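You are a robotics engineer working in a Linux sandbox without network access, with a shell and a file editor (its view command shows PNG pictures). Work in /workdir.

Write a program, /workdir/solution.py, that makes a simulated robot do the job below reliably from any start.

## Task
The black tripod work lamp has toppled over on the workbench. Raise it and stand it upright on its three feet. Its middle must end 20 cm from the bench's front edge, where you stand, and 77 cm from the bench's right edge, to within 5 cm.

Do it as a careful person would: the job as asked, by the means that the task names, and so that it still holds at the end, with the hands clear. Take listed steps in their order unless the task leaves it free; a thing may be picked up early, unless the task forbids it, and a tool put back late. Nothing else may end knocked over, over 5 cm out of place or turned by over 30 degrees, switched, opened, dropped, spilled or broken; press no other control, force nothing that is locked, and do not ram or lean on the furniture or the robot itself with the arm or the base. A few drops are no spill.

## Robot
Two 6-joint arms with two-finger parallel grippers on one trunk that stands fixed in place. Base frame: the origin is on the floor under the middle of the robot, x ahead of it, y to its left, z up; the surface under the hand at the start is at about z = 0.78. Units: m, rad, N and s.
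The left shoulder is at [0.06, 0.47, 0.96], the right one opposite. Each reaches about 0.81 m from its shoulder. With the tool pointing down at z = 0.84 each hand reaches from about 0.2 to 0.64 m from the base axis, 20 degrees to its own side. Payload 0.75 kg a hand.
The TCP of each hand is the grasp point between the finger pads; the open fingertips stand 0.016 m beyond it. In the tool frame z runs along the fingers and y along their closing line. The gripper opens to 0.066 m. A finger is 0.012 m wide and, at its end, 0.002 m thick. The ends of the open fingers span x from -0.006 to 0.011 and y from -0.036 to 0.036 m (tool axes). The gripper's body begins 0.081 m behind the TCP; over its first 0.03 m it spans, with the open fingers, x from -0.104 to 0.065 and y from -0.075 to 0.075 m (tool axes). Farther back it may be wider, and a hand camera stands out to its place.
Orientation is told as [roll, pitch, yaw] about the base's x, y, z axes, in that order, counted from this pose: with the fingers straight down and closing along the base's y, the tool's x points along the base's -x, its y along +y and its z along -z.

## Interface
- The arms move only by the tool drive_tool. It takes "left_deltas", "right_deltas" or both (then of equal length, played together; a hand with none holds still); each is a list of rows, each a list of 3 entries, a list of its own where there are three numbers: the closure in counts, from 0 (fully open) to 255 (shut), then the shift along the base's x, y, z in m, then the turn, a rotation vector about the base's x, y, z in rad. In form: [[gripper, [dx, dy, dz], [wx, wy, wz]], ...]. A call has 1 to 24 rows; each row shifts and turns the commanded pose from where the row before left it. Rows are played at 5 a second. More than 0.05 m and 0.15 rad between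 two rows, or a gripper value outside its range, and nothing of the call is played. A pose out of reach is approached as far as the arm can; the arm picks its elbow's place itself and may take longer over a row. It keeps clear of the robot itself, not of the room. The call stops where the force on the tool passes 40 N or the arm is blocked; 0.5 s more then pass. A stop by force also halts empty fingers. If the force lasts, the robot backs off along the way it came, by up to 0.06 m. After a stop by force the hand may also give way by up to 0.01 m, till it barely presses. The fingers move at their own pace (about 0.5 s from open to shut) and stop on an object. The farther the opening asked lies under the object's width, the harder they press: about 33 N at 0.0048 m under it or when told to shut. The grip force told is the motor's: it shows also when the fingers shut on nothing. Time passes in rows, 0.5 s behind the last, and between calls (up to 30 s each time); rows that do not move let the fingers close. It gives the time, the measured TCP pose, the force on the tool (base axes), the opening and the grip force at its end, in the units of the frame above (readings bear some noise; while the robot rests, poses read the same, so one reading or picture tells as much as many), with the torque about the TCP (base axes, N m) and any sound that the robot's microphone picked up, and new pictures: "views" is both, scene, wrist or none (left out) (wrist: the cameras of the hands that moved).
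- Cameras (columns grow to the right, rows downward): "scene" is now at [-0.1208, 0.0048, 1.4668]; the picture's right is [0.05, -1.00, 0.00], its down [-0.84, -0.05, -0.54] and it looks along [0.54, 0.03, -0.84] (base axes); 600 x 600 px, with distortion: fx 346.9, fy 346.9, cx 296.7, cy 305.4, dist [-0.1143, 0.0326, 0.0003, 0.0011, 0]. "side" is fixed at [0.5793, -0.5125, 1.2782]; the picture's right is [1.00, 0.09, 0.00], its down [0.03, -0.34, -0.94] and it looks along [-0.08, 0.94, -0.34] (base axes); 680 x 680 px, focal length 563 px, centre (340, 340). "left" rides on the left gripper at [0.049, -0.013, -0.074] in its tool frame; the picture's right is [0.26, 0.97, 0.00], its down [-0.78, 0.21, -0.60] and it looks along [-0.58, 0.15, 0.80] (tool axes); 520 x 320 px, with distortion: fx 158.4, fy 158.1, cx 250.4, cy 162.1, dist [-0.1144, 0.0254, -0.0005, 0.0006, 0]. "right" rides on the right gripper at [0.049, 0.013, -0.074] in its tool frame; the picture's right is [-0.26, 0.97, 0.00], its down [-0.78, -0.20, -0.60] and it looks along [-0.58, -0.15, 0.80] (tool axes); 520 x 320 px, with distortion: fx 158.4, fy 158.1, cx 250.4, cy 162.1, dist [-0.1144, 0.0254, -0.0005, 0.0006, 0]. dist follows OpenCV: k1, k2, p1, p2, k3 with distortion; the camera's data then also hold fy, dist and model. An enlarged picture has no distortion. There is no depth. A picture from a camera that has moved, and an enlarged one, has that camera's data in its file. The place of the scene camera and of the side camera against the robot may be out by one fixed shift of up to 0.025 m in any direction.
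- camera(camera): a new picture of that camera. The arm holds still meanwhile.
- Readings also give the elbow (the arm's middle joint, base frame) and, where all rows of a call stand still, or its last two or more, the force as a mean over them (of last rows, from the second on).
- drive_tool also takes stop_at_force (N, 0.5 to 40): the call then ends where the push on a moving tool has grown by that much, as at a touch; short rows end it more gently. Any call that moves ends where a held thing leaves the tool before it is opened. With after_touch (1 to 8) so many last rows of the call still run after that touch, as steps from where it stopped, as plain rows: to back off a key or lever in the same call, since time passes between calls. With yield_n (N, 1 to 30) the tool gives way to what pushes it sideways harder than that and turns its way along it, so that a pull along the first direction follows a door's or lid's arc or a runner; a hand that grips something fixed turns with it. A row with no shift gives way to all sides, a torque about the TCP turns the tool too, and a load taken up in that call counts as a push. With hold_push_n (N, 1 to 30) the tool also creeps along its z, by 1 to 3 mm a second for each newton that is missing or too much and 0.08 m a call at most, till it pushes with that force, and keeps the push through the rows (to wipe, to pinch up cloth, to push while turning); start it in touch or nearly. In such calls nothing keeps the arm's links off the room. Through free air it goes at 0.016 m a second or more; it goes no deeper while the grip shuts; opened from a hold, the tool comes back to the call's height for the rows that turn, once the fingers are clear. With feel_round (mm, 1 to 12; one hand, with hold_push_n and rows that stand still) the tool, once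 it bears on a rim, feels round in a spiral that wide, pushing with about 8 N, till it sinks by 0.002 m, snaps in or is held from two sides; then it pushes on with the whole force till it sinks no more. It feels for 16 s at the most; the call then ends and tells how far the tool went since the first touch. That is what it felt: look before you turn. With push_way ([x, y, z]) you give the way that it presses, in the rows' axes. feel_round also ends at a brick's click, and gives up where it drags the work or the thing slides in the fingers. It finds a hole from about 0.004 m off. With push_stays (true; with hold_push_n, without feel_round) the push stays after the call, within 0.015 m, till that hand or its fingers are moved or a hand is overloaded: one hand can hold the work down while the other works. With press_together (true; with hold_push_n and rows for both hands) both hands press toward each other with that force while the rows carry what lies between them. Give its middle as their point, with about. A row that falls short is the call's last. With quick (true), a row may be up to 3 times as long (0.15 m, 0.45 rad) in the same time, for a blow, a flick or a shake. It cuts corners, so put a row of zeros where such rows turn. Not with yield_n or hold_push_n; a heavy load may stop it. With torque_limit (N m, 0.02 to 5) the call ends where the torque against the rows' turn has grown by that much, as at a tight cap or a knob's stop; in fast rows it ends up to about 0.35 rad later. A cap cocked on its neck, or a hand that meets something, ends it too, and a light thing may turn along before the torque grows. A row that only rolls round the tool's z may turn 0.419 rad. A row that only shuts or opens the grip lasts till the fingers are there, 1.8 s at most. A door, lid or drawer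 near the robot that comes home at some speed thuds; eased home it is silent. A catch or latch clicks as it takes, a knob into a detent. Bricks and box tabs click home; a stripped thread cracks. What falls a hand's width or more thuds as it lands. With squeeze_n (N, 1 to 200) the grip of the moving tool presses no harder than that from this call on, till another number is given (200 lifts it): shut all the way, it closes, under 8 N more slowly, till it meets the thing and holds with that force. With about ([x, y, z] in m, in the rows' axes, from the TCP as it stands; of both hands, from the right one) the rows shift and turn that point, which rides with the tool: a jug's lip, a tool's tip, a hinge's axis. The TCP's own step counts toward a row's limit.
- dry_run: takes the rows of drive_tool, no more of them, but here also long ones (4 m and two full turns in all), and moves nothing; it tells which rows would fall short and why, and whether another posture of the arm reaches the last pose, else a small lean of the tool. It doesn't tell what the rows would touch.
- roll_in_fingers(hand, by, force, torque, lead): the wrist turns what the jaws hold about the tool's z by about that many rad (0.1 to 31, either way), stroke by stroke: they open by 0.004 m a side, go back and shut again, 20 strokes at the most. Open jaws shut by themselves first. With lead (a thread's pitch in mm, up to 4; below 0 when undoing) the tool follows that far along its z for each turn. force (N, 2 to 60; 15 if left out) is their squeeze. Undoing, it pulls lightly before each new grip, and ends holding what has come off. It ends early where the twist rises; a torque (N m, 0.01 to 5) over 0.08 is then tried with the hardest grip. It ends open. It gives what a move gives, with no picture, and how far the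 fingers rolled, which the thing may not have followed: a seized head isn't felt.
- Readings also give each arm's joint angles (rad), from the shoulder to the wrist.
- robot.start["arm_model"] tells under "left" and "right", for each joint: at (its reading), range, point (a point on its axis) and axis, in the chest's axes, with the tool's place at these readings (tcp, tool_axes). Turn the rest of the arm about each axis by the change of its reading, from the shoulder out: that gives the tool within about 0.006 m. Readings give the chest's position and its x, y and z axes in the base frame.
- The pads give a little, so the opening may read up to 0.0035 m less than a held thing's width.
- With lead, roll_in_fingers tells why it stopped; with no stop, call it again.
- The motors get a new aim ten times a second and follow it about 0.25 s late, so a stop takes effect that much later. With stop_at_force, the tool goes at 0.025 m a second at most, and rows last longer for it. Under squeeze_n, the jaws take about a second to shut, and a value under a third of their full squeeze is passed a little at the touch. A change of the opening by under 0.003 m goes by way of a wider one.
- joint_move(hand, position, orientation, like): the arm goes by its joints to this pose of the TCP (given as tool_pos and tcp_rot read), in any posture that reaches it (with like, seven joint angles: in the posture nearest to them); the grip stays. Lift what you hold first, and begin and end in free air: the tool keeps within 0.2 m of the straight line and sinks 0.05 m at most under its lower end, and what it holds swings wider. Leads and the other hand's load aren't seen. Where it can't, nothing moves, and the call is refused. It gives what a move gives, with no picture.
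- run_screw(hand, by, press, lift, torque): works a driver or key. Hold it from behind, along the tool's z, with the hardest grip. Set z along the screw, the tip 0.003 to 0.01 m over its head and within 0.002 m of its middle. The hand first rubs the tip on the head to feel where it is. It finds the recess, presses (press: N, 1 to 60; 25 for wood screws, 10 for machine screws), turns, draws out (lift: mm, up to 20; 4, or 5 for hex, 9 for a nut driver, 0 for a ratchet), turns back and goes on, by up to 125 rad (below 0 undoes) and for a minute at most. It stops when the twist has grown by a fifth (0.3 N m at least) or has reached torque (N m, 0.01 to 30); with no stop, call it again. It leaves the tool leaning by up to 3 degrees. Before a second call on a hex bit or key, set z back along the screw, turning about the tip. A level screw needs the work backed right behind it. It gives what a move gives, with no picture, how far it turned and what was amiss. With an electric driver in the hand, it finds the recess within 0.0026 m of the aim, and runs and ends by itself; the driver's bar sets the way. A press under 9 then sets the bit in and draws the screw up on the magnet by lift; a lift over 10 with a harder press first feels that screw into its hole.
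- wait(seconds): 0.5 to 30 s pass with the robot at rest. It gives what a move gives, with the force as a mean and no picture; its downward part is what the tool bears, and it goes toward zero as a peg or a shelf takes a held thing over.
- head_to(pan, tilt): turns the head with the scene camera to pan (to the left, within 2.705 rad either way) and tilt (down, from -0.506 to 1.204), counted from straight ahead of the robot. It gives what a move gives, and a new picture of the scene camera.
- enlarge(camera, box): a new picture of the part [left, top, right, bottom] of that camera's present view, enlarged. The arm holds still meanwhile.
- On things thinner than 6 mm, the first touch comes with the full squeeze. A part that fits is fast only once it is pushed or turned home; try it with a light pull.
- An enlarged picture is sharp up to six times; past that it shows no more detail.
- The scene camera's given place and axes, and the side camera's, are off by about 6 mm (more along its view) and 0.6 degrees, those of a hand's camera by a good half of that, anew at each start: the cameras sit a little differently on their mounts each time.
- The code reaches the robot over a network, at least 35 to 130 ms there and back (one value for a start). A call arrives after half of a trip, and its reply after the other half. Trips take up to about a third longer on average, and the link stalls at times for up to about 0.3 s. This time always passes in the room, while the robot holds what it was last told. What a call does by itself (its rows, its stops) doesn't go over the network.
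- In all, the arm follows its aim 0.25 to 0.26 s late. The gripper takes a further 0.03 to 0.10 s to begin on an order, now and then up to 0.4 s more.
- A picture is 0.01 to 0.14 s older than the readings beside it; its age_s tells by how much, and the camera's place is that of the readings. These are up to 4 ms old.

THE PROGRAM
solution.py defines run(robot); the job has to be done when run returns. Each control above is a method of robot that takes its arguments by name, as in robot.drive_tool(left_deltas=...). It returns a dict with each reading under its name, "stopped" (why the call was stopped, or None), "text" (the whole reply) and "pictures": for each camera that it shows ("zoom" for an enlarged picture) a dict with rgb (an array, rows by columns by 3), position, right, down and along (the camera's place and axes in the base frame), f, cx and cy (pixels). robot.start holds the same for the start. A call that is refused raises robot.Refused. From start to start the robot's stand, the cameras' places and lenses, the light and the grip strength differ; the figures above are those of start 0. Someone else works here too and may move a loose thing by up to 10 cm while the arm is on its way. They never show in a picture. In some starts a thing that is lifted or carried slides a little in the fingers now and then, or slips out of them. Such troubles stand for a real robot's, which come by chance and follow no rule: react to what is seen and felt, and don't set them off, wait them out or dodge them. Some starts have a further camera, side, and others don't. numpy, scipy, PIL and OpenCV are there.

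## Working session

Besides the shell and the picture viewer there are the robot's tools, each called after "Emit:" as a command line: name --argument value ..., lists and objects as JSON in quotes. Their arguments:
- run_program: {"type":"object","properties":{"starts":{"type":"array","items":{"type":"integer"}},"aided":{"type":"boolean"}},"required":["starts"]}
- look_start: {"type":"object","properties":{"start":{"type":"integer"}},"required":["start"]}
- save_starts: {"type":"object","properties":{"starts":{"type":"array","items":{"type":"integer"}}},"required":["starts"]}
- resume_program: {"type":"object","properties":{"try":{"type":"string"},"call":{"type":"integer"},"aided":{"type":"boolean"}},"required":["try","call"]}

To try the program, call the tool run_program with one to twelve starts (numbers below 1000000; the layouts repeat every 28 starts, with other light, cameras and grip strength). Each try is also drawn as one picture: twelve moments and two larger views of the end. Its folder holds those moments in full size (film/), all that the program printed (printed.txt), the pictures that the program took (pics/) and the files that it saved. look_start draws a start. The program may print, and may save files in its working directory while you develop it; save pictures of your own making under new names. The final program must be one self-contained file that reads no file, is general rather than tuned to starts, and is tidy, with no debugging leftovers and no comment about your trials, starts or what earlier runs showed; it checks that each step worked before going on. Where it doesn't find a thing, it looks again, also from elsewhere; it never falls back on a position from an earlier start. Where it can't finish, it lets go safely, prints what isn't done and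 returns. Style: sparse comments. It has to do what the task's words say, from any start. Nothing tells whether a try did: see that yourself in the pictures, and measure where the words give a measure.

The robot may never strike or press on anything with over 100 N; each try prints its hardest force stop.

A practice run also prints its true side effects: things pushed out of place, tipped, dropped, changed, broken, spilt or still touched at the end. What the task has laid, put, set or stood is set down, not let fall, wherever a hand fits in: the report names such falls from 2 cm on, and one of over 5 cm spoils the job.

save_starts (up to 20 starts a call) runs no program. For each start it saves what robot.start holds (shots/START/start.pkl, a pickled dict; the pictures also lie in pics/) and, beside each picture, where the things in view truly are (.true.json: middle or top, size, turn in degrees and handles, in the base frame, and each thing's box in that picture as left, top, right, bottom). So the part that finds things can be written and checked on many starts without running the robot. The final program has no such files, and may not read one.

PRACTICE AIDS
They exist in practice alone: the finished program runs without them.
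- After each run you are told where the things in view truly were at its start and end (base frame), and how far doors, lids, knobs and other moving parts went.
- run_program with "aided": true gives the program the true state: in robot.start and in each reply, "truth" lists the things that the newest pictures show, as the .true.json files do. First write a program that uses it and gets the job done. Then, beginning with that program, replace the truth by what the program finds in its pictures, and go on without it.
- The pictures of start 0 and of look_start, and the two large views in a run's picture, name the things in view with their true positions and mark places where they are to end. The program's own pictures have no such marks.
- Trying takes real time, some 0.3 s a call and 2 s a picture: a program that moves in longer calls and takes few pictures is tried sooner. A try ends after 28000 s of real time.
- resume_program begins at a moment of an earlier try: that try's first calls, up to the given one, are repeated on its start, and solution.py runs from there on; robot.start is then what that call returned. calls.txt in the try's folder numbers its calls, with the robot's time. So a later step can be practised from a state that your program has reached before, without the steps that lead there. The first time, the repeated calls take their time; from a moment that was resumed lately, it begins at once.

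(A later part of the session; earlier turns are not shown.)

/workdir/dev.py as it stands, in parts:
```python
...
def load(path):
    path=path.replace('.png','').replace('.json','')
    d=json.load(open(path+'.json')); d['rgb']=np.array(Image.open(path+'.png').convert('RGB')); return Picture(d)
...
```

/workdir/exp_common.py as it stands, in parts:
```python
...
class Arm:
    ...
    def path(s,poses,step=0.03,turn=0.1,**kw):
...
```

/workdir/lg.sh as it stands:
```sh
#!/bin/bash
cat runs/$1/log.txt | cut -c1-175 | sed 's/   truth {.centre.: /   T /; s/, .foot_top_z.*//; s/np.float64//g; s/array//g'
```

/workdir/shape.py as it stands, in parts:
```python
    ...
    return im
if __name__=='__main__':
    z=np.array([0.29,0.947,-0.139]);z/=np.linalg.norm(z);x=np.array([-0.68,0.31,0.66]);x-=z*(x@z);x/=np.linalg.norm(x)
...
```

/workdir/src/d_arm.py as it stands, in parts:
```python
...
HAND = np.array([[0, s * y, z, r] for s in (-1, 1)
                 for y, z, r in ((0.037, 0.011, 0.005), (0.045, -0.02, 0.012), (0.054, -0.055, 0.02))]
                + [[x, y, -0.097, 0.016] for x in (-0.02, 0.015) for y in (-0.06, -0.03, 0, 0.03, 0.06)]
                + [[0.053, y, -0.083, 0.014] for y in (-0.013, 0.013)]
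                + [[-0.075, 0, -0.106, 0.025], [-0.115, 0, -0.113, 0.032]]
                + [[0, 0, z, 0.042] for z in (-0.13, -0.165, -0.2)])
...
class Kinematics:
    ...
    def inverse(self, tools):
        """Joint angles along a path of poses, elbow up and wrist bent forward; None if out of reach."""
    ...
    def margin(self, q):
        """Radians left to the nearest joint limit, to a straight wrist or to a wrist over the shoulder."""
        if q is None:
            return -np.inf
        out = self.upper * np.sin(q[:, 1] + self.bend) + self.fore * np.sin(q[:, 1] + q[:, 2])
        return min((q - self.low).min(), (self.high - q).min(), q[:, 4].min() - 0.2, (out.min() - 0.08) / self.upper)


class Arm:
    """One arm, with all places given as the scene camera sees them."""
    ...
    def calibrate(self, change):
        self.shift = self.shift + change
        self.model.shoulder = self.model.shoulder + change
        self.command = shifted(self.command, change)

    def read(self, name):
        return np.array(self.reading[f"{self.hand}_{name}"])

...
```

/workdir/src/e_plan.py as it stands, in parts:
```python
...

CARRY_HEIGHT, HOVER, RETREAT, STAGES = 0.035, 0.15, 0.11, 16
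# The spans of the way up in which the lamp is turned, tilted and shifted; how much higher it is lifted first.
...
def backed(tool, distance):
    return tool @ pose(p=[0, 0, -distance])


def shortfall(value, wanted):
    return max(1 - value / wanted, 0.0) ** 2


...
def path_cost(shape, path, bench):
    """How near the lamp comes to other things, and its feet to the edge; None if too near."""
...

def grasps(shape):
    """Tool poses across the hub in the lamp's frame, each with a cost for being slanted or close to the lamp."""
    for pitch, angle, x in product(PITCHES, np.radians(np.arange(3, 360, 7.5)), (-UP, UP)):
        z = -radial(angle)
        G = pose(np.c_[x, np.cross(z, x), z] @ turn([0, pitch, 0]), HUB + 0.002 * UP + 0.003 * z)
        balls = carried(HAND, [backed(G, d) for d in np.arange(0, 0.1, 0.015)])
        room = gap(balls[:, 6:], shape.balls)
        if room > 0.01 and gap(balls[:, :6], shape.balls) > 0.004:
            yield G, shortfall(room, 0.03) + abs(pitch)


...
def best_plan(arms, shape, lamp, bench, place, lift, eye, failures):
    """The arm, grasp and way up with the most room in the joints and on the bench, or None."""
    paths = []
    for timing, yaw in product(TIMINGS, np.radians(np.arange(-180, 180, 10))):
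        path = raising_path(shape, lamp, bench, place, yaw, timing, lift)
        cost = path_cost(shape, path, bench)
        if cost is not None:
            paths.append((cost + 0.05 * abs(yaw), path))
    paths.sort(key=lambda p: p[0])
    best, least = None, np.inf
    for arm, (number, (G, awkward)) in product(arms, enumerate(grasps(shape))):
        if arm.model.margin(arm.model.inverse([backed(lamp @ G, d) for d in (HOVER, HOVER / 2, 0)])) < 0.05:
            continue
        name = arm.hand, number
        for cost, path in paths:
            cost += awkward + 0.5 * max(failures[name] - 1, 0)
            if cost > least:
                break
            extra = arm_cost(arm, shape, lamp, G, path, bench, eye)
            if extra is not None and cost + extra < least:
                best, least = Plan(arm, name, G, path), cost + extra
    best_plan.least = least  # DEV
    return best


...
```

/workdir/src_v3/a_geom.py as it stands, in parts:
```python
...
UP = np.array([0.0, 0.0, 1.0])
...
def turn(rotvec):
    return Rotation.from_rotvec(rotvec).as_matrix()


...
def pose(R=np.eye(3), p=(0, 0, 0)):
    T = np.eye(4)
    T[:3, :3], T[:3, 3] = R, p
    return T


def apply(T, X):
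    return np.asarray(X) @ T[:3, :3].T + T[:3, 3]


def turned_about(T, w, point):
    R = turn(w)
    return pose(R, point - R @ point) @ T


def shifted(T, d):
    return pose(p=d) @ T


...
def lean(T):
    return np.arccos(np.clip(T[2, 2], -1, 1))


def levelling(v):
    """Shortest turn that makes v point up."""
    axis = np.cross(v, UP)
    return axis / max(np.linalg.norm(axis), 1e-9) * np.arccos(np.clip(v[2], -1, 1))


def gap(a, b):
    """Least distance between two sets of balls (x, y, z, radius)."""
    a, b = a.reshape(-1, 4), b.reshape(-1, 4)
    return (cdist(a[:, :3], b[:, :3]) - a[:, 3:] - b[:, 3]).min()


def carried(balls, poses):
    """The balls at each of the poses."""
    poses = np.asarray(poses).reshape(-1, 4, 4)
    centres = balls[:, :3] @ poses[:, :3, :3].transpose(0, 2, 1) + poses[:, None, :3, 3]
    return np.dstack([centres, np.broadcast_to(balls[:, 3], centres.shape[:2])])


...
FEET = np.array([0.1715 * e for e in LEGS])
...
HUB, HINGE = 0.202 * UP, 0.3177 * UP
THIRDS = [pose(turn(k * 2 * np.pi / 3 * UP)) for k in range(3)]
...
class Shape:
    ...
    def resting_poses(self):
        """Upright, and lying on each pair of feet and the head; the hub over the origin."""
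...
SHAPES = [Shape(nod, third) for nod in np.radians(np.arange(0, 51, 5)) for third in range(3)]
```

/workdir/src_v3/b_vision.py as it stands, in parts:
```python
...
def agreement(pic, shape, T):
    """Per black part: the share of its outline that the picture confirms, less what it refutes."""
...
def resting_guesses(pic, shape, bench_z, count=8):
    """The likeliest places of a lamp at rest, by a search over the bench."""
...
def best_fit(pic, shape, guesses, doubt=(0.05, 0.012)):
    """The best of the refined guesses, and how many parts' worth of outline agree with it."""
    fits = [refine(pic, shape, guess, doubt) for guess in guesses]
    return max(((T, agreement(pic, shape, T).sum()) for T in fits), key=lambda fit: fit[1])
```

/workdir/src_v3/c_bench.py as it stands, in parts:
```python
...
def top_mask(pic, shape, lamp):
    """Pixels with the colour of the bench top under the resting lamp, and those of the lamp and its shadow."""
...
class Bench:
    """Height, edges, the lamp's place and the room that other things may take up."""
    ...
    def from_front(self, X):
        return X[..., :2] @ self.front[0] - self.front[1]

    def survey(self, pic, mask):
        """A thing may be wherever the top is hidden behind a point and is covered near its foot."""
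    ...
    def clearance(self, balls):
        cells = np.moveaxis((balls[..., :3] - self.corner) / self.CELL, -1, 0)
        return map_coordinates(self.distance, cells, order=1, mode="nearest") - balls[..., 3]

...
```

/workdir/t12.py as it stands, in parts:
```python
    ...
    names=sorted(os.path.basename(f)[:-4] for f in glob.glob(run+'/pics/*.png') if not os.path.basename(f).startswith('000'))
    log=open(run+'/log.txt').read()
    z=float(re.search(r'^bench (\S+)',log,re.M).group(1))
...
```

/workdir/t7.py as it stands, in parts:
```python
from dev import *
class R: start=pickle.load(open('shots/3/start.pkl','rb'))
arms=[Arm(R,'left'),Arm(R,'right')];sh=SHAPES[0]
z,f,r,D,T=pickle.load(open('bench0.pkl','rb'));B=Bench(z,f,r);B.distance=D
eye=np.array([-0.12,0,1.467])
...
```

```bash
cd /workdir && python3 - <<'E'
p='/workdir/src/e_plan.py'; s=open(p).read()
s=s.replace('''        balls = carried(HAND, [backed(G, d) for d in np.arange(0, 0.1, 0.015)])
        room = gap(balls[:, 6:], shape.balls)
        if room > 0.01 and gap(balls[:, :6], shape.balls) > 0.004:
''','''        room = gap(carried(HAND[6:], [backed(G, d) for d in np.arange(0, 0.1, 0.015)]), shape.balls)
        if room > 0.01:
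''')
open(p,'w').write(s)
E
cat > t11.py <<'E'
from dev import *
import sys
class R: start=pickle.load(open('shots/3/start.pkl','rb'))
sh=SHAPES[0]
z,f,r,D,T0=pickle.load(open('bench0.pkl','rb'));B=Bench(z,f,r);B.distance=D
eye=np.array([-0.12,0,1.467])
arms=[Arm(R,'left'),Arm(R,'right')]
for a in arms: a.calibrate(np.array([0.015,0.013,-0.006]))
rests=sh.resting_poses()
GR=list(grasps(sh))
def lying(xy,yaw,k=1):
    T=rests[k]
    head=np.arctan2(*(T[:3,2][[1,0]])) if k else 0
    return pose(turn((np.radians(yaw)-head)*UP),[*xy,z])@T
def desc(T,p):
    if p is None: return None
    az=np.degrees(np.arctan2(p.path[:,1,2],p.path[:,0,2]));le=np.degrees([lean(x) for x in p.path])
    return (p.name,round(best_plan.least,2),'pitch',int(np.degrees(np.arcsin(p.grasp[2,2])).round()),(T@p.grasp)[:3,2].round(2),(p.path[-1]@p.grasp)[:3,2].round(2),round(p.arm.model.margin(p.arm.model.inverse(p.path@p.grasp)),2),[(int(l),int(a)) for l,a in zip(le[4::4],az[4::4]) if l>1])
if __name__=='__main__':
  print(B.goal, apply(T0,HUB),len(GR))
  for arg in sys.argv[1:]:
    xy=[float(v) for v in arg.split(',')]
    for yaw in range(-120,150,30):
      T=lying(xy,yaw)
      balls=carried(sh.balls,T)
      if B.clearance(balls).min()<-0.03: continue
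      t=time.time();p=best_plan(arms,sh,T,B,B.goal,0.0,eye,Counter())
      print(xy,yaw,'room',B.clearance(balls).min().round(3),round(time.time()-t,1),str(desc(T,p)).replace('array','').replace('np.float64',''),flush=True)
E
export OMP_NUM_THREADS=1; (python3 t11.py 0.6,0.3 0.573,0.154 > o1.txt &  python3 t11.py 0.55,0.2 0.6,0.06 > o2.txt; wait); cat o1.txt o2.txt
```

```text
[0.456 0.188] [0.567 0.304 0.848] 209
[0.6, 0.3] -120 room -0.015 5.5 (('left', 112), (1.59), 'pitch', -15, ([ 0.51,  0.15, -0.84]), ([ 0.37, -0.89, -0.26]), (0.49), [(98, -112), (70, -104), (35, -97)])
[0.6, 0.3] -90 room -0.009 2.3 (('left', 8), (0.73), 'pitch', 0, ([ 0.61,  0.12, -0.78]), ([ 1.  , -0.04, -0.  ]), (0.41), [(98, -69), (70, -48), (35, -40)])
[0.6, 0.3] -60 room 0.056 4.7 (('left', 14), (0.59), 'pitch', 0, ([ 0.71,  0.5 , -0.49]), ([ 0.98, -0.17,  0.  ]), (0.46), [(73, -62), (49, -64), (24, -67)])
[0.6, 0.3] -30 room 0.041 2.6 (('left', 68), (1.72), 'pitch', 15, ([ 0.58,  0.63, -0.52]), ([0.91, 0.33, 0.26]), (0.3), [(63, -29), (28, -32)])
[0.6, 0.3] 0 room -0.021 1.5 (('left', 106), (1.73), 'pitch', 15, ([ 0.17, -0.77, -0.62]), ([-0.04, -0.97,  0.26]), (0.42), [(98, -16), (70, -33), (35, -40)])
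[0.6, 0.3] 30 room -0.021 1.4 (('left', 0), (1.25), 'pitch', 0, ([ 0.26, -0.66, -0.7 ]), ([-0.09, -1.  , -0.  ]), (0.5), [(73, 9), (49, -10), (24, -29)])
[0.6, 0.3] 60 room 0.019 3.0 (('left', 57), (1.04), 'pitch', -15, ([ 0.23, -0.57, -0.79]), ([ 0.84,  0.48, -0.26]), (0.44), [(98, 60), (70, 60), (35, 60)])
[0.6, 0.3] 90 room 0.04 4.1 (('left', 58), (1.17), 'pitch', -15, ([ 0.37, -0.39, -0.84]), ([ 0.77,  0.59, -0.26]), (0.45), [(98, 77), (70, 65), (35, 60)])
[0.6, 0.3] 120 room 0.054 3.4 (('left', 105), (0.82), 'pitch', -15, ([ 0.89,  0.13, -0.44]), ([ 0.95, -0.17, -0.26]), (0.45), [(63, 119), (28, 100)])
[0.573, 0.154] -120 room 0.014 2.9 (('left', 114), (0.81), 'pitch', -15, ([ 0.69,  0.03, -0.72]), ([ 0.45, -0.86, -0.26]), (0.41), [(60, -119), (22, -119)])
[0.573, 0.154] -90 room 0.005 3.8 (('left', 14), (0.67), 'pitch', 0, ([ 0.87,  0.07, -0.49]), ([ 0.98, -0.17, -0.  ]), (0.46), [(98, -81), (70, -73), (35, -70)])
[0.573, 0.154] -60 room 0.041 3.0 (('left', 68), (1.47), 'pitch', 15, ([ 0.82,  0.26, -0.52]), ([0.91, 0.33, 0.26]), (0.34), [(60, -59), (22, -59)])
[0.573, 0.154] -30 room 0.034 1.4 None
[0.573, 0.154] 0 room 0.059 3.4 (('left', 106), (0.73), 'pitch', 15, ([ 0.17, -0.77, -0.62]), ([-0.04, -0.97,  0.26]), (0.39), [(73, -10), (49, -20), (24, -29)])
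[0.573, 0.154] 30 room 0.027 2.7 (('left', 0), (0.33), 'pitch', 0, ([ 0.26, -0.66, -0.7 ]), ([-0.09, -1.  , -0.  ]), (0.43), [(73, 9), (49, -10), (24, -29)])
[0.573, 0.154] 60 room -0.008 2.7 (('left', 4), (0.89), 'pitch', 0, ([ 0.37, -0.36, -0.86]), ([-0.17, -0.98, -0.  ]), (0.36), [(98, 27), (70, -4), (35, -37)])
[0.573, 0.154] 90 room 0.014 4.4 (('left', 103), (1.29), 'pitch', -15, ([ 0.89, -0.31, -0.33]), ([ 0.92, -0.29, -0.26]), (0.32), [(60, 90), (22, 90)])
[0.573, 0.154] 120 room -0.005 3.8 (('left', 105), (1.22), 'pitch', -15, ([ 0.89,  0.13, -0.44]), ([ 0.95, -0.17, -0.26]), (0.52), [(73, 102), (49, 85), (24, 67)])
[0.456 0.188] [0.567 0.304 0.848] 209
[0.55, 0.2] -120 room -0.006 3.0 (('left', 113), (1.0), 'pitch', -15, ([ 0.61,  0.09, -0.79]), ([ 0.48, -0.84, -0.26]), (0.49), [(60, -119), (22, -119)])
[0.55, 0.2] -90 room 0.037 4.7 (('left', 8), (0.56), 'pitch', 0, ([ 0.61,  0.12, -0.78]), ([ 1.  , -0.04, -0.  ]), (0.44), [(98, -69), (70, -48), (35, -40)])
[0.55, 0.2] -60 room 0.089 4.1 (('left', 14), (0.71), 'pitch', 0, ([ 0.71,  0.5 , -0.49]), ([ 0.98, -0.17,  0.  ]), (0.34), [(73, -62), (49, -64), (24, -67)])
[0.55, 0.2] -30 room 0.078 1.3 None
[0.55, 0.2] 0 room 0.063 2.7 (('left', 50), (0.6), 'pitch', 0, ([-0.07, -0.87, -0.49]), ([-0.17, -0.98,  0.  ]), (0.37), [(73, -10), (49, -20), (24, -29)])
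[0.55, 0.2] 30 room 0.02 1.4 (('left', 0), (0.51), 'pitch', 0, ([ 0.26, -0.66, -0.7 ]), ([ 0.09, -1.  , -0.  ]), (0.44), [(98, 0), (70, -28), (35, -40)])
[0.55, 0.2] 60 room 0.037 2.8 (('left', 103), (0.84), 'pitch', -15, ([ 0.62, -0.72, -0.33]), ([-0.29, -0.92, -0.26]), (0.47), [(98, 35), (70, 9), (35, -14)])
[0.55, 0.2] 90 room 0.051 3.9 (('left', 4), (1.03), 'pitch', 0, ([ 0.5 , -0.13, -0.86]), ([-0., -1., -0.]), (0.3), [(98, 27), (70, -35), (35, -60)])
[0.55, 0.2] 120 room 0.023 3.3 (('left', 105), (0.93), 'pitch', -15, ([ 0.89,  0.13, -0.44]), ([ 0.95, -0.17, -0.26]), (0.55), [(73, 102), (49, 85), (24, 67)])
[0.6, 0.06] -120 room 0.024 4.1 (('left', 18), (1.34), 'pitch', 0, ([ 0.86, -0.45, -0.26]), ([ 1.  , -0.09, -0.  ]), (0.28), [(73, -109), (49, -99), (24, -90)])
[0.6, 0.06] -90 room -0.021 2.4 (('left', 70), (2.78), 'pitch', 15, ([ 0.89, -0.2 , -0.4 ]), ([0.92, 0.29, 0.26]), (0.28), [(73, -80), (49, -70), (24, -60)])
[0.6, 0.06] -60 room -0.021 0.8 None
[0.6, 0.06] -30 room 0.017 0.7 None
[0.6, 0.06] 0 room -0.01 1.6 (('left', 102), (2.09), 'pitch', 15, ([ 0.2 , -0.89, -0.4 ]), ([-0.45, -0.86,  0.26]), (0.09), [(73, -12), (49, -24), (24, -37)])
[0.6, 0.06] 30 room -0.006 2.1 (('left', 47), (1.78), 'pitch', 0, ([ 0.45, -0.86, -0.26]), ([-0.26, -0.97,  0.  ]), (0.3), [(60, 29), (22, 29)])
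[0.6, 0.06] 60 room -0.006 1.9 (('left', 0), (2.01), 'pitch', 0, ([ 0.56, -0.44, -0.7 ]), ([-0.09, -1.  , -0.  ]), (0.16), [(73, 32), (49, 5), (24, -22)])
[0.6, 0.06] 90 room -0.015 4.2 (('left', 103), (2.02), 'pitch', -15, ([ 0.89, -0.31, -0.33]), ([ 0.92, -0.29, -0.26]), (0.3), [(63, 90), (28, 78)])
[0.6, 0.06] 120 room 0.012 1.3 (('left', 205), (2.83), 'pitch', -30, ([ 0.88, -0.15, -0.45]), ([ 0.86,  0.11, -0.5 ]), (0.25), [(73, 105), (49, 90), (24, 74)])
```

```bash
cd /workdir && ls runs/013_start14/pics | head -12; head -12 runs/013_start14/calls.txt; python3 - <<'E'
import json
for t in json.load(open('/workdir/shots/3/pics/000_scene.true.json')) if True else []:
    print(t)
E
```

```text
000_left.json
000_left.png
000_right.json
000_right.png
000_scene.json
000_scene.png
000_side.json
000_side.png
004_scene.json
004_scene.png
005_zoom.json
005_zoom.png
1 1.9 s drive_tool
2 5.1 s drive_tool
3 6.4 s head_to
4 8.8 s enlarge
5 11.7 s head_to
6 19.6 s drive_tool
7 19.7 s enlarge
8 21.6 s camera
9 24.5 s drive_tool
10 24.6 s camera
11 27.3 s drive_tool
12 27.4 s camera
time_s
things
```

```bash
cd /workdir && python3 - <<'E'
import json
for t in json.load(open('/workdir/shots/3/pics/000_scene.true.json'))['things']:
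    print({k:v for k,v in t.items() if k in('name','centre','top','size','yaw')})
E
python3 - <<'E'
p='/workdir/src/e_plan.py'; s=open(p).read()
s=s.replace('''def grasps(shape):''','''def fall_cost(shape, path, bench, arms):
    """How bad it would be if the lamp slipped on the way and fell back on its side, over its lower feet."""
    heel = FEET[np.argsort(apply(path[0], FEET)[:, 2])[:2]].mean(0)
    falls = [shifted(turned_about(T, levelling(T[:3, 2]) * (1 - lean(path[0]) / lean(T)), apply(T, heel)), -CARRY_HEIGHT * UP)
             for T in path if lean(T) > TIPPING]
    if not falls:
        return 0.0
    balls = carried(shape.balls, falls)
    room = np.minimum(bench.clearance(balls), bench.from_front(balls)).min(1)
    reach = cdist([apply(T, HINGE) for T in falls], [arm.model.shoulder for arm in arms]).min(1)
    return 2 * np.mean([shortfall(max(r, 0), 0.04) + shortfall(0.7 - d, 0.14) for r, d in zip(room, reach)])


def grasps(shape):''')
s=s.replace("paths.append((cost + 0.05 * abs(yaw), path))","paths.append((cost + fall_cost(shape, path, bench, arms) + 0.05 * abs(yaw), path))")
s=s.replace("CARRY_HEIGHT, HOVER, RETREAT, STAGES = 0.035, 0.15, 0.11, 16","CARRY_HEIGHT, HOVER, RETREAT, STAGES, TIPPING = 0.035, 0.15, 0.11, 16, 0.3")
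open(p,'w').write(s)
E
cat > t17.py <<'E'
from dev import *
import sys
out={}
for n in (12,13,14,15,16,17,18,19,20,21,22,23):
    d=glob.glob(f'runs/01[23]_start{n}')[0]
    log=open(d+'/log.txt').read()
    import re
    line=[l for l in log.splitlines() if l.startswith('bench')][0]
    nums=[float(x) for x in re.findall(r'-?\d+\.\d+(?:e-?\d+)?',line.replace('float64',''))]
    z=nums[0];B=Bench(z,(np.array(nums[1:3]),nums[3]),(np.array(nums[4:6]),nums[6]))
    f=sorted(glob.glob(d+'/pics/00[1-9]_scene.json'))[0]
    view=load(f);zoom=load(sorted(glob.glob(d+'/pics/*_zoom.json'))[0])
    sh=SHAPES[0]
    T,s=best_fit(view,sh,resting_guesses(view,sh,0.78))
    T,s=best_fit(zoom,sh,[T])
    sh=max(SHAPES[:3],key=lambda x:agreement(zoom,x,T).sum())
    if sh.third: T=T@THIRDS[sh.third]; sh=SHAPES[0]
    B.survey(view,top_mask(view,sh,T))
    out[n]=(B.z,B.front,B.goal,B.distance.astype(np.float32),T,view.position)
    print(n,round(s,1),apply(T,HUB),B.goal)
pickle.dump(out,open('benches.pkl','wb'))
E
python3 t17.py
```

```text
{'name': 'tripod work lamp', 'centre': [0.575, 0.244, 0.856], 'size': [0.323, 0.304, 0.325], 'yaw': 1.0}
{'name': 'bench front edge', 'top': [0.38, 0.25, 0.78], 'size': [1.56, 0.25], 'yaw': -90.0}
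{'name': 'box of nitrile gloves', 'centre': [0.38, -0.23, 0.813], 'size': [0.215, 0.122, 0.066], 'yaw': -90.0}
{'name': 'spare screw', 'centre': [0.634, -0.46, 0.787], 'size': [0.007, 0.007, 0.014], 'yaw': 43.0}
{'name': 'spare screw', 'centre': [0.639, -0.436, 0.787], 'size': [0.007, 0.007, 0.014], 'yaw': -23.0}
{'name': 'spare screw', 'centre': [0.641, -0.413, 0.787], 'size': [0.007, 0.007, 0.014], 'yaw': -89.0}
{'name': 'red screw tray', 'centre': [0.65, -0.44, 0.79], 'size': [0.1, 0.07, 0.02], 'yaw': -96.0}
{'name': 'spare screw', 'centre': [0.665, -0.445, 0.787], 'size': [0.007, 0.007, 0.014], 'yaw': 178.0}
{'name': 'spare screw', 'centre': [0.66, -0.417, 0.787], 'size': [0.007, 0.007, 0.014], 'yaw': 111.0}
{'name': 'brown cordless drill', 'centre': [0.636, -0.136, 0.916], 'size': [0.126, 0.057, 0.18], 'yaw': 25.0}
{'name': 'yellow direction slider', 'centre': [0.659, -0.126, 0.951]}
12 7.0 [0.556 0.291 0.848] [0.446 0.159]
13 7.1 [0.496 0.235 0.856] [0.377 0.11 ]
14 7.2 [0.544 0.23  0.877] [0.434 0.112]
15 7.2 [0.555 0.307 0.861] [0.445 0.192]
16 7.1 [0.492 0.232 0.874] [0.372 0.114]
17 7.3 [0.537 0.251 0.847] [0.429 0.133]
18 6.9 [0.565 0.304 0.855] [0.455 0.181]
19 7.6 [0.506 0.235 0.866] [0.389 0.116]
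20 7.0 [0.547 0.247 0.868] [0.435 0.123]
21 7.7 [0.506 0.262 0.854] [0.389 0.146]
22 7.0 [0.559 0.243 0.869] [0.448 0.119]
23 7.3 [0.56  0.258 0.874] [0.45  0.142]
```

```bash
cd /workdir && cat > t18.py <<'E'
from t11 import *
BS=pickle.load(open('benches.pkl','rb'))
def bench(n):
    z,front,goal,D,T,eye=BS[n]
    B=Bench(z,front,(np.array([0,1.]),0));B.goal=goal;B.distance=D
    arms=[Arm(R,'left'),Arm(R,'right')]
    for a in arms: a.calibrate((z-0.78)*UP)
    return B,T,eye,arms
if __name__=='__main__':
  for n in map(int,sys.argv[1:]):
    B,T,eye,arms=bench(n)
    t=time.time();p=best_plan(arms,sh,T,B,B.goal,0.0,eye,Counter())
    print(n,round(time.time()-t,1),str(desc(T,p)).replace('array','').replace('np.float64',''),'fall',round(fall_cost(sh,p.path,B,arms),2),'path',round(path_cost(sh,p.path,B),2),flush=True)
    q=p.arm.model.inverse(p.path@p.grasp)
    print('    ',*[str(x.round(1)) for x in q[::4]])
E
export OMP_NUM_THREADS=1; (python3 t18.py 12 13 14 15 16 17 > o1.txt &  python3 t18.py 18 19 20 21 22 23 > o2.txt; wait); cat o1.txt o2.txt
```

```text
12 3.5 (('left', 57), (1.04), 'pitch', -15, ([ 0.35, -0.5 , -0.79]), ([ 0.81,  0.53, -0.26]), (0.44), [(74, 70), (49, 68), (24, 65)]) fall 0.01 path 0.0
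     [ 0.2  0.4  1.7  0.8  0.7 -2.3] [ 0.4  0.2  1.6 -0.   0.8 -1.6] [ 0.7  0.2  1.5 -0.6  1.1 -1.3] [ 0.9  0.3  1.5 -1.   1.3 -1.2] [ 1.1  0.5  1.5 -1.3  1.5 -1.1]
13 5.0 (('left', 58), (1.54), 'pitch', -15, ([ 0.24, -0.48, -0.85]), ([ 0.91,  0.33, -0.26]), (0.38), [(63, 72), (28, 64)]) fall 0.0 path 0.11
     [ 0.3  0.4  1.8  0.6  0.7 -2. ] [ 0.7  0.2  1.5 -0.4  1.1 -1.2] [ 1.1  0.4  1.4 -0.9  1.5 -1.1] [ 1.3  0.5  1.5 -1.2  1.7 -1.1] [ 1.3  0.4  1.7 -1.3  1.5 -1.1]
14 5.0 (('left', 58), (1.46), 'pitch', -15, ([ 0.25, -0.47, -0.85]), ([ 0.84,  0.48, -0.26]), (0.3), [(73, 67), (48, 62), (24, 57)]) fall 0.12 path 0.0
     [ 0.3  0.5  1.6  0.6  0.7 -1.9] [ 0.6  0.4  1.4 -0.1  1.  -1.5] [ 0.8  0.4  1.3 -0.5  1.2 -1.3] [ 1.   0.4  1.3 -0.9  1.4 -1.3] [ 1.2  0.5  1.4 -1.3  1.6 -1.2]
15 3.9 (('left', 57), (1.03), 'pitch', -15, ([ 0.35, -0.49, -0.8 ]), ([ 0.81,  0.53, -0.26]), (0.45), [(73, 70), (48, 68), (24, 65)]) fall 0.0 path 0.0
     [ 0.1  0.4  1.7  0.8  0.7 -2.3] [ 0.4  0.2  1.7 -0.   0.7 -1.6] [ 0.7  0.2  1.6 -0.6  1.  -1.3] [ 0.9  0.2  1.6 -1.   1.3 -1.2] [ 1.1  0.4  1.7 -1.3  1.5 -1.1]
16 5.4 (('left', 58), (1.47), 'pitch', -15, ([ 0.24, -0.47, -0.85]), ([ 0.84,  0.48, -0.26]), (0.45), [(73, 67), (48, 62), (24, 57)]) fall 0.01 path 0.0
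     [ 0.4  0.4  1.8  0.6  0.7 -2. ] [ 0.6  0.2  1.7 -0.1  0.9 -1.4] [ 0.9  0.2  1.5 -0.6  1.2 -1.2] [ 1.1  0.3  1.5 -0.9  1.5 -1.2] [ 1.3  0.5  1.5 -1.2  1.7 -1.1]
17 4.5 (('left', 58), (1.26), 'pitch', -15, ([ 0.24, -0.46, -0.85]), ([ 0.82,  0.5 , -0.26]), (0.37), [(73, 68), (48, 63), (24, 58)]) fall 0.12 path 0.0
     [ 0.3  0.5  1.6  0.6  0.8 -2. ] [ 0.5  0.3  1.5 -0.1  1.  -1.5] [ 0.8  0.3  1.4 -0.5  1.2 -1.3] [ 1.   0.4  1.4 -0.9  1.4 -1.2] [ 1.1  0.5  1.5 -1.3  1.6 -1.1]
18 3.9 (('left', 57), (1.01), 'pitch', -15, ([ 0.35, -0.5 , -0.79]), ([ 0.81,  0.52, -0.26]), (0.46), [(73, 70), (48, 67), (24, 65)]) fall 0.0 path 0.0
     [ 0.2  0.5  1.7  0.8  0.7 -2.3] [ 0.4  0.3  1.6 -0.   0.7 -1.7] [ 0.7  0.2  1.6 -0.6  1.  -1.3] [ 0.9  0.3  1.6 -1.   1.3 -1.2] [ 1.1  0.4  1.6 -1.3  1.5 -1.1]
19 4.9 (('left', 57), (1.48), 'pitch', -15, ([ 0.35, -0.49, -0.8 ]), ([ 0.81,  0.53, -0.26]), (0.31), [(73, 70), (48, 67), (24, 65)]) fall 0.0 path 0.0
     [ 0.3  0.4  1.9  0.8  0.5 -2.2] [ 0.6  0.2  1.7 -0.2  0.7 -1.3] [ 0.9  0.2  1.6 -0.6  1.2 -1.1] [ 1.1  0.3  1.5 -1.   1.5 -1.1] [ 1.2  0.5  1.5 -1.2  1.7 -1.1]
20 4.7 (('left', 57), (1.26), 'pitch', -15, ([ 0.35, -0.5 , -0.79]), ([ 0.89,  0.37, -0.26]), (0.38), [(62, 72), (27, 67)]) fall 0.0 path 0.0
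     [ 0.3  0.4  1.7  0.8  0.6 -2.2] [ 0.7  0.3  1.5 -0.4  0.9 -1.3] [ 1.   0.4  1.4 -0.9  1.4 -1.2] [ 1.1  0.5  1.5 -1.3  1.5 -1.1] [ 1.1  0.4  1.6 -1.3  1.4 -1.1]
21 5.5 (('left', 58), (1.37), 'pitch', -15, ([ 0.25, -0.46, -0.85]), ([ 0.83,  0.49, -0.26]), (0.49), [(73, 68), (48, 63), (24, 58)]) fall 0.01 path 0.0
     [ 0.3  0.4  1.8  0.6  0.7 -2. ] [ 0.5  0.2  1.7 -0.1  0.9 -1.5] [ 0.8  0.2  1.6 -0.6  1.2 -1.3] [ 1.   0.3  1.6 -0.9  1.4 -1.2] [ 1.2  0.4  1.6 -1.3  1.6 -1.1]
22 4.5 (('left', 57), (1.25), 'pitch', -15, ([ 0.36, -0.5 , -0.79]), ([ 0.89,  0.37, -0.26]), (0.4), [(73, 67), (48, 62), (24, 57)]) fall 0.08 path 0.0
     [ 0.3  0.5  1.6  0.7  0.6 -2.1] [ 0.5  0.3  1.5 -0.1  0.8 -1.6] [ 0.8  0.3  1.4 -0.6  1.1 -1.4] [ 1.   0.3  1.4 -1.   1.2 -1.3] [ 1.1  0.5  1.6 -1.4  1.4 -1.1]
23 4.2 (('left', 57), (1.12), 'pitch', -15, ([ 0.36, -0.49, -0.79]), ([ 0.81,  0.52, -0.26]), (0.42), [(72, 70), (48, 67), (24, 65)]) fall 0.0 path 0.0
     [ 0.3  0.5  1.6  0.7  0.6 -2.2] [ 0.5  0.3  1.6 -0.1  0.8 -1.5] [ 0.7  0.3  1.5 -0.6  1.1 -1.3] [ 0.9  0.4  1.4 -1.   1.3 -1.2] [ 1.1  0.5  1.5 -1.3  1.6 -1.1]
```

```bash
cd /workdir && cat src/*.py > solution.py && python3 -c "import solution" && echo ok
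```

```text
ok
```

Emit:
run_program --starts '[13,14,15,16]' --aided true

```text
start 13: the program ran to its end; ended at 104 s after 51 calls; force stops 0; side effects: none; picture: runs/016_start13/film.png
truly, at the start (base frame, m): tripod work lamp middle [0.525, 0.194, 0.856], turned 1.0 degrees; bench front edge top [0.33, 0.2, 0.78], turned -90.0 degrees; box of nitrile gloves middle [0.33, -0.28, 0.813], turned -90.0 degrees; brown cordless drill middle [0.586, -0.186, 0.916], turned 25.0 degrees; yellow direction slider middle [0.609, -0.176, 0.951], slid to 0.0 (shut -0.005, open 0.005); drill trigger middle [0.623, -0.169, 0.934], slid to -0.0 (shut 0.0, open 0.008); drill clutch ring middle [0.652, -0.156, 0.978], turned to 60.0 degrees (shut 0.0, open 120.0); work lamp head middle [0.551, 0.396, 0.83], turned to -0.0 degrees (shut 0.0, open 50.0); drill chuck middle [0.681, -0.142, 0.978], turned to 0.0 degrees (shut 0.0, open 360.0); brown-band battery middle [0.605, -0.177, 0.811], turned 25.0 degrees; yellow lamp switch middle [0.562, 0.432, 0.825], turned to -12.0 degrees (shut -12.0, open 12.0)
truly, at the end (base frame, m): tripod work lamp middle [0.396, 0.098, 0.943], turned -116.0 degrees; bench front edge top [0.33, 0.2, 0.78], turned -90.0 degrees; yellow lamp switch middle [0.371, 0.123, 1.182], turned to -12.0 degrees (shut -12.0, open 12.0); work lamp head middle [0.372, 0.123, 1.145], turned to 0.2 degrees (shut 0.0, open 50.0); box of nitrile gloves middle [0.33, -0.28, 0.813], turned -90.0 degrees; new belt middle [0.525, 0.6, 0.786]
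truly, parts that move: yellow direction slider slides from -5 (shut) to 5 (open) mm: 0 at the start, 0 to 0 on the way, 0 at the end; drill trigger slides from 0 (shut) to 8 (open) mm: -0 at the start, -0 to -0 on the way, -0 at the end; drill clutch ring turns from 0 (shut) to 120 (open) degrees: 60 at the start, 60 to 60 on the way, 60 at the end; work lamp head turns from 0 (shut) to 50 (open) degrees: -0 at the start, -0 to 0.2 on the way, 0.2 at the end; drill chuck turns from 0 (shut) to 360 (open) degrees: 0 at the start, 0 to 0 on the way, 0 at the end; yellow lamp switch turns from -12 (shut) to 12 (open) degrees: -12 at the start, -12 to -12 on the way, -12 at the end; worn bristle barrel turns from 0 (shut) to 360 (open) degrees: -0 at the start, -0 to -0 on the way, -0 at the end; white height cam turns from 0 (shut) to 180 (open) degrees: 0 at the start, 0 to 0 on the way, 0 at the end
Done: the lamp stands 0.7 cm from its place.

start 14: the program ran to its end; ended at 107 s after 54 calls; force stops 0; side effects: none; picture: runs/016_start14/film.png
truly, at the start (base frame, m): tripod work lamp middle [0.575, 0.194, 0.856], turned 1.0 degrees; bench front edge top [0.38, 0.2, 0.78], turned -90.0 degrees; box of nitrile gloves middle [0.38, -0.28, 0.813], turned -90.0 degrees; brown cordless drill middle [0.636, -0.186, 0.916], turned 25.0 degrees; drill clutch ring middle [0.702, -0.156, 0.978], turned to 60.0 degrees (shut 0.0, open 120.0)
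truly, at the end (base frame, m): tripod work lamp middle [0.449, 0.107, 0.943], turned -107.0 degrees; bench front edge top [0.38, 0.2, 0.78], turned -90.0 degrees; yellow lamp switch middle [0.422, 0.128, 1.182], turned to -12.0 degrees (shut -12.0, open 12.0); work lamp head middle [0.422, 0.128, 1.145], turned to 0.3 degrees (shut 0.0, open 50.0); box of nitrile gloves middle [0.38, -0.28, 0.813], turned -90.0 degrees
truly, parts that move: drill clutch ring turns from 0 (shut) to 120 (open) degrees: 60 at the start, 60 to 60 on the way, 60 at the end; work lamp head turns from 0 (shut) to 50 (open) degrees: -0 at the start, -0 to 0.3 on the way, 0.3 at the end; worn bristle barrel turns from 0 (shut) to 360 (open) degrees: -0 at the start, -0 to -0 on the way, -0 at the end; white height cam turns from 0 (shut) to 180 (open) degrees: 0 at the start, 0 to 0 on the way, 0 at the end; east vacuum wheel turns from 0 (shut) to 360 (open) degrees: 0 at the start, 0 to 0 on the way, 0 at the end; drill trigger slides from 0 (shut) to 8 (open) mm: -0 at the start, -0 to -0 on the way, -0 at the end; drill chuck turns from 0 (shut) to 360 (open) degrees: 0 at the start, 0 to 0 on the way, 0 at the end; yellow direction slider slides from -5 (shut) to 5 (open) mm: 0 at the start, 0 to 0 on the way, 0 at the end
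Done: the lamp stands 0.9 cm from its place.

start 15: the program ran to its end; ended at 109 s after 56 calls; force stops 0; side effects: none; picture: runs/016_start15/film.png
truly, at the start (base frame, m): tripod work lamp middle [0.575, 0.244, 0.856], turned 1.0 degrees; bench front edge top [0.38, 0.25, 0.78], turned -90.0 degrees; work lamp head middle [0.601, 0.446, 0.83], turned to -0.0 degrees (shut 0.0, open 50.0); box of nitrile gloves middle [0.38, -0.23, 0.813], turned -90.0 degrees; brown cordless drill middle [0.636, -0.136, 0.916], turned 25.0 degrees; yellow direction slider middle [0.659, -0.126, 0.951], slid to 0.0 (shut -0.005, open 0.005); new belt middle [0.575, 0.65, 0.786]; drill trigger middle [0.673, -0.119, 0.934], slid to -0.0 (shut 0.0, open 0.008); drill clutch ring middle [0.702, -0.106, 0.978], turned to 60.0 degrees (shut 0.0, open 120.0)
truly, at the end (base frame, m): tripod work lamp middle [0.451, 0.166, 0.943], turned -95.0 degrees; bench front edge top [0.38, 0.25, 0.78], turned -90.0 degrees; yellow lamp switch middle [0.419, 0.181, 1.182], turned to -12.0 degrees (shut -12.0, open 12.0); work lamp head middle [0.42, 0.181, 1.145], turned to 0.0 degrees (shut 0.0, open 50.0)
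truly, parts that move: work lamp head turns from 0 (shut) to 50 (open) degrees: -0 at the start, -0 to 0.3 on the way, 0 at the end; yellow direction slider slides from -5 (shut) to 5 (open) mm: 0 at the start, 0 to 0 on the way, 0 at the end; drill trigger slides from 0 (shut) to 8 (open) mm: -0 at the start, -0 to -0 on the way, -0 at the end; drill clutch ring turns from 0 (shut) to 120 (open) degrees: 60 at the start, 60 to 60 on the way, 60 at the end; worn bristle barrel turns from 0 (shut) to 360 (open) degrees: -0 at the start, -0 to -0 on the way, -0 at the end; white height cam turns from 0 (shut) to 180 (open) degrees: 0 at the start, 0 to 0 on the way, 0 at the end; east vacuum wheel turns from 0 (shut) to 360 (open) degrees: 0 at the start, 0 to 0 on the way, 0 at the end; drill chuck turns from 0 (shut) to 360 (open) degrees: 0 at the start, 0 to 0 on the way, 0 at the end
Done: the lamp stands 0.8 cm from its place.

start 16: the program ran to its end; ended at 172 s after 92 calls; force stops 0; side effects: none; picture: runs/016_start16/film.png
truly, at the start (base frame, m): tripod work lamp middle [0.525, 0.194, 0.856], turned 1.0 degrees; bench front edge top [0.33, 0.2, 0.78], turned -90.0 degrees; box of nitrile gloves middle [0.33, -0.28, 0.813], turned -90.0 degrees; work lamp head middle [0.552, 0.396, 0.83], turned to -0.0 degrees (shut 0.0, open 50.0); brown cordless drill middle [0.586, -0.186, 0.916], turned 25.0 degrees; yellow direction slider middle [0.609, -0.176, 0.951], slid to 0.0 (shut -0.005, open 0.005); drill trigger middle [0.623, -0.17, 0.934], slid to -0.0 (shut 0.0, open 0.008); yellow lamp switch middle [0.562, 0.432, 0.825], turned to -12.0 degrees (shut -12.0, open 12.0); drill clutch ring middle [0.652, -0.156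, 0.978], turned to 60.0 degrees (shut 0.0, open 120.0); drill chuck middle [0.681, -0.142, 0.978], turned to 0.0 degrees (shut 0.0, open 360.0); brown-band battery middle [0.605, -0.178, 0.811], turned 25.0 degrees
truly, at the end (base frame, m): tripod work lamp middle [0.382, 0.121, 0.943], turned -106.0 degrees; bench front edge top [0.33, 0.2, 0.78], turned -90.0 degrees; yellow lamp switch middle [0.354, 0.141, 1.182], turned to -12.0 degrees (shut -12.0, open 12.0); work lamp head middle [0.354, 0.141, 1.145], turned to 0.2 degrees (shut 0.0, open 50.0); box of nitrile gloves middle [0.33, -0.28, 0.813], turned -90.0 degrees; new belt middle [0.525, 0.6, 0.786]
truly, parts that move: work lamp head turns from 0 (shut) to 50 (open) degrees: -0 at the start, -0 to 0.5 on the way, 0.2 at the end; yellow direction slider slides from -5 (shut) to 5 (open) mm: 0 at the start, 0 to 0 on the way, 0 at the end; drill trigger slides from 0 (shut) to 8 (open) mm: -0 at the start, -0 to -0 on the way, -0 at the end; yellow lamp switch turns from -12 (shut) to 12 (open) degrees: -12 at the start, -12 to -12 on the way, -12 at the end; drill clutch ring turns from 0 (shut) to 120 (open) degrees: 60 at the start, 60 to 60 on the way, 60 at the end; drill chuck turns from 0 (shut) to 360 (open) degrees: 0 at the start, 0 to 0 on the way, 0 at the end; worn bristle barrel turns from 0 (shut) to 360 (open) degrees: -0 at the start, -0 to -0 on the way, -0 at the end; white height cam turns from 0 (shut) to 180 (open) degrees: 0 at the start, 0 to 0 on the way, 0 at the end
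Trying again: the lamp does not come to stand level.
Done: the lamp stands 1.6 cm from its place.
```

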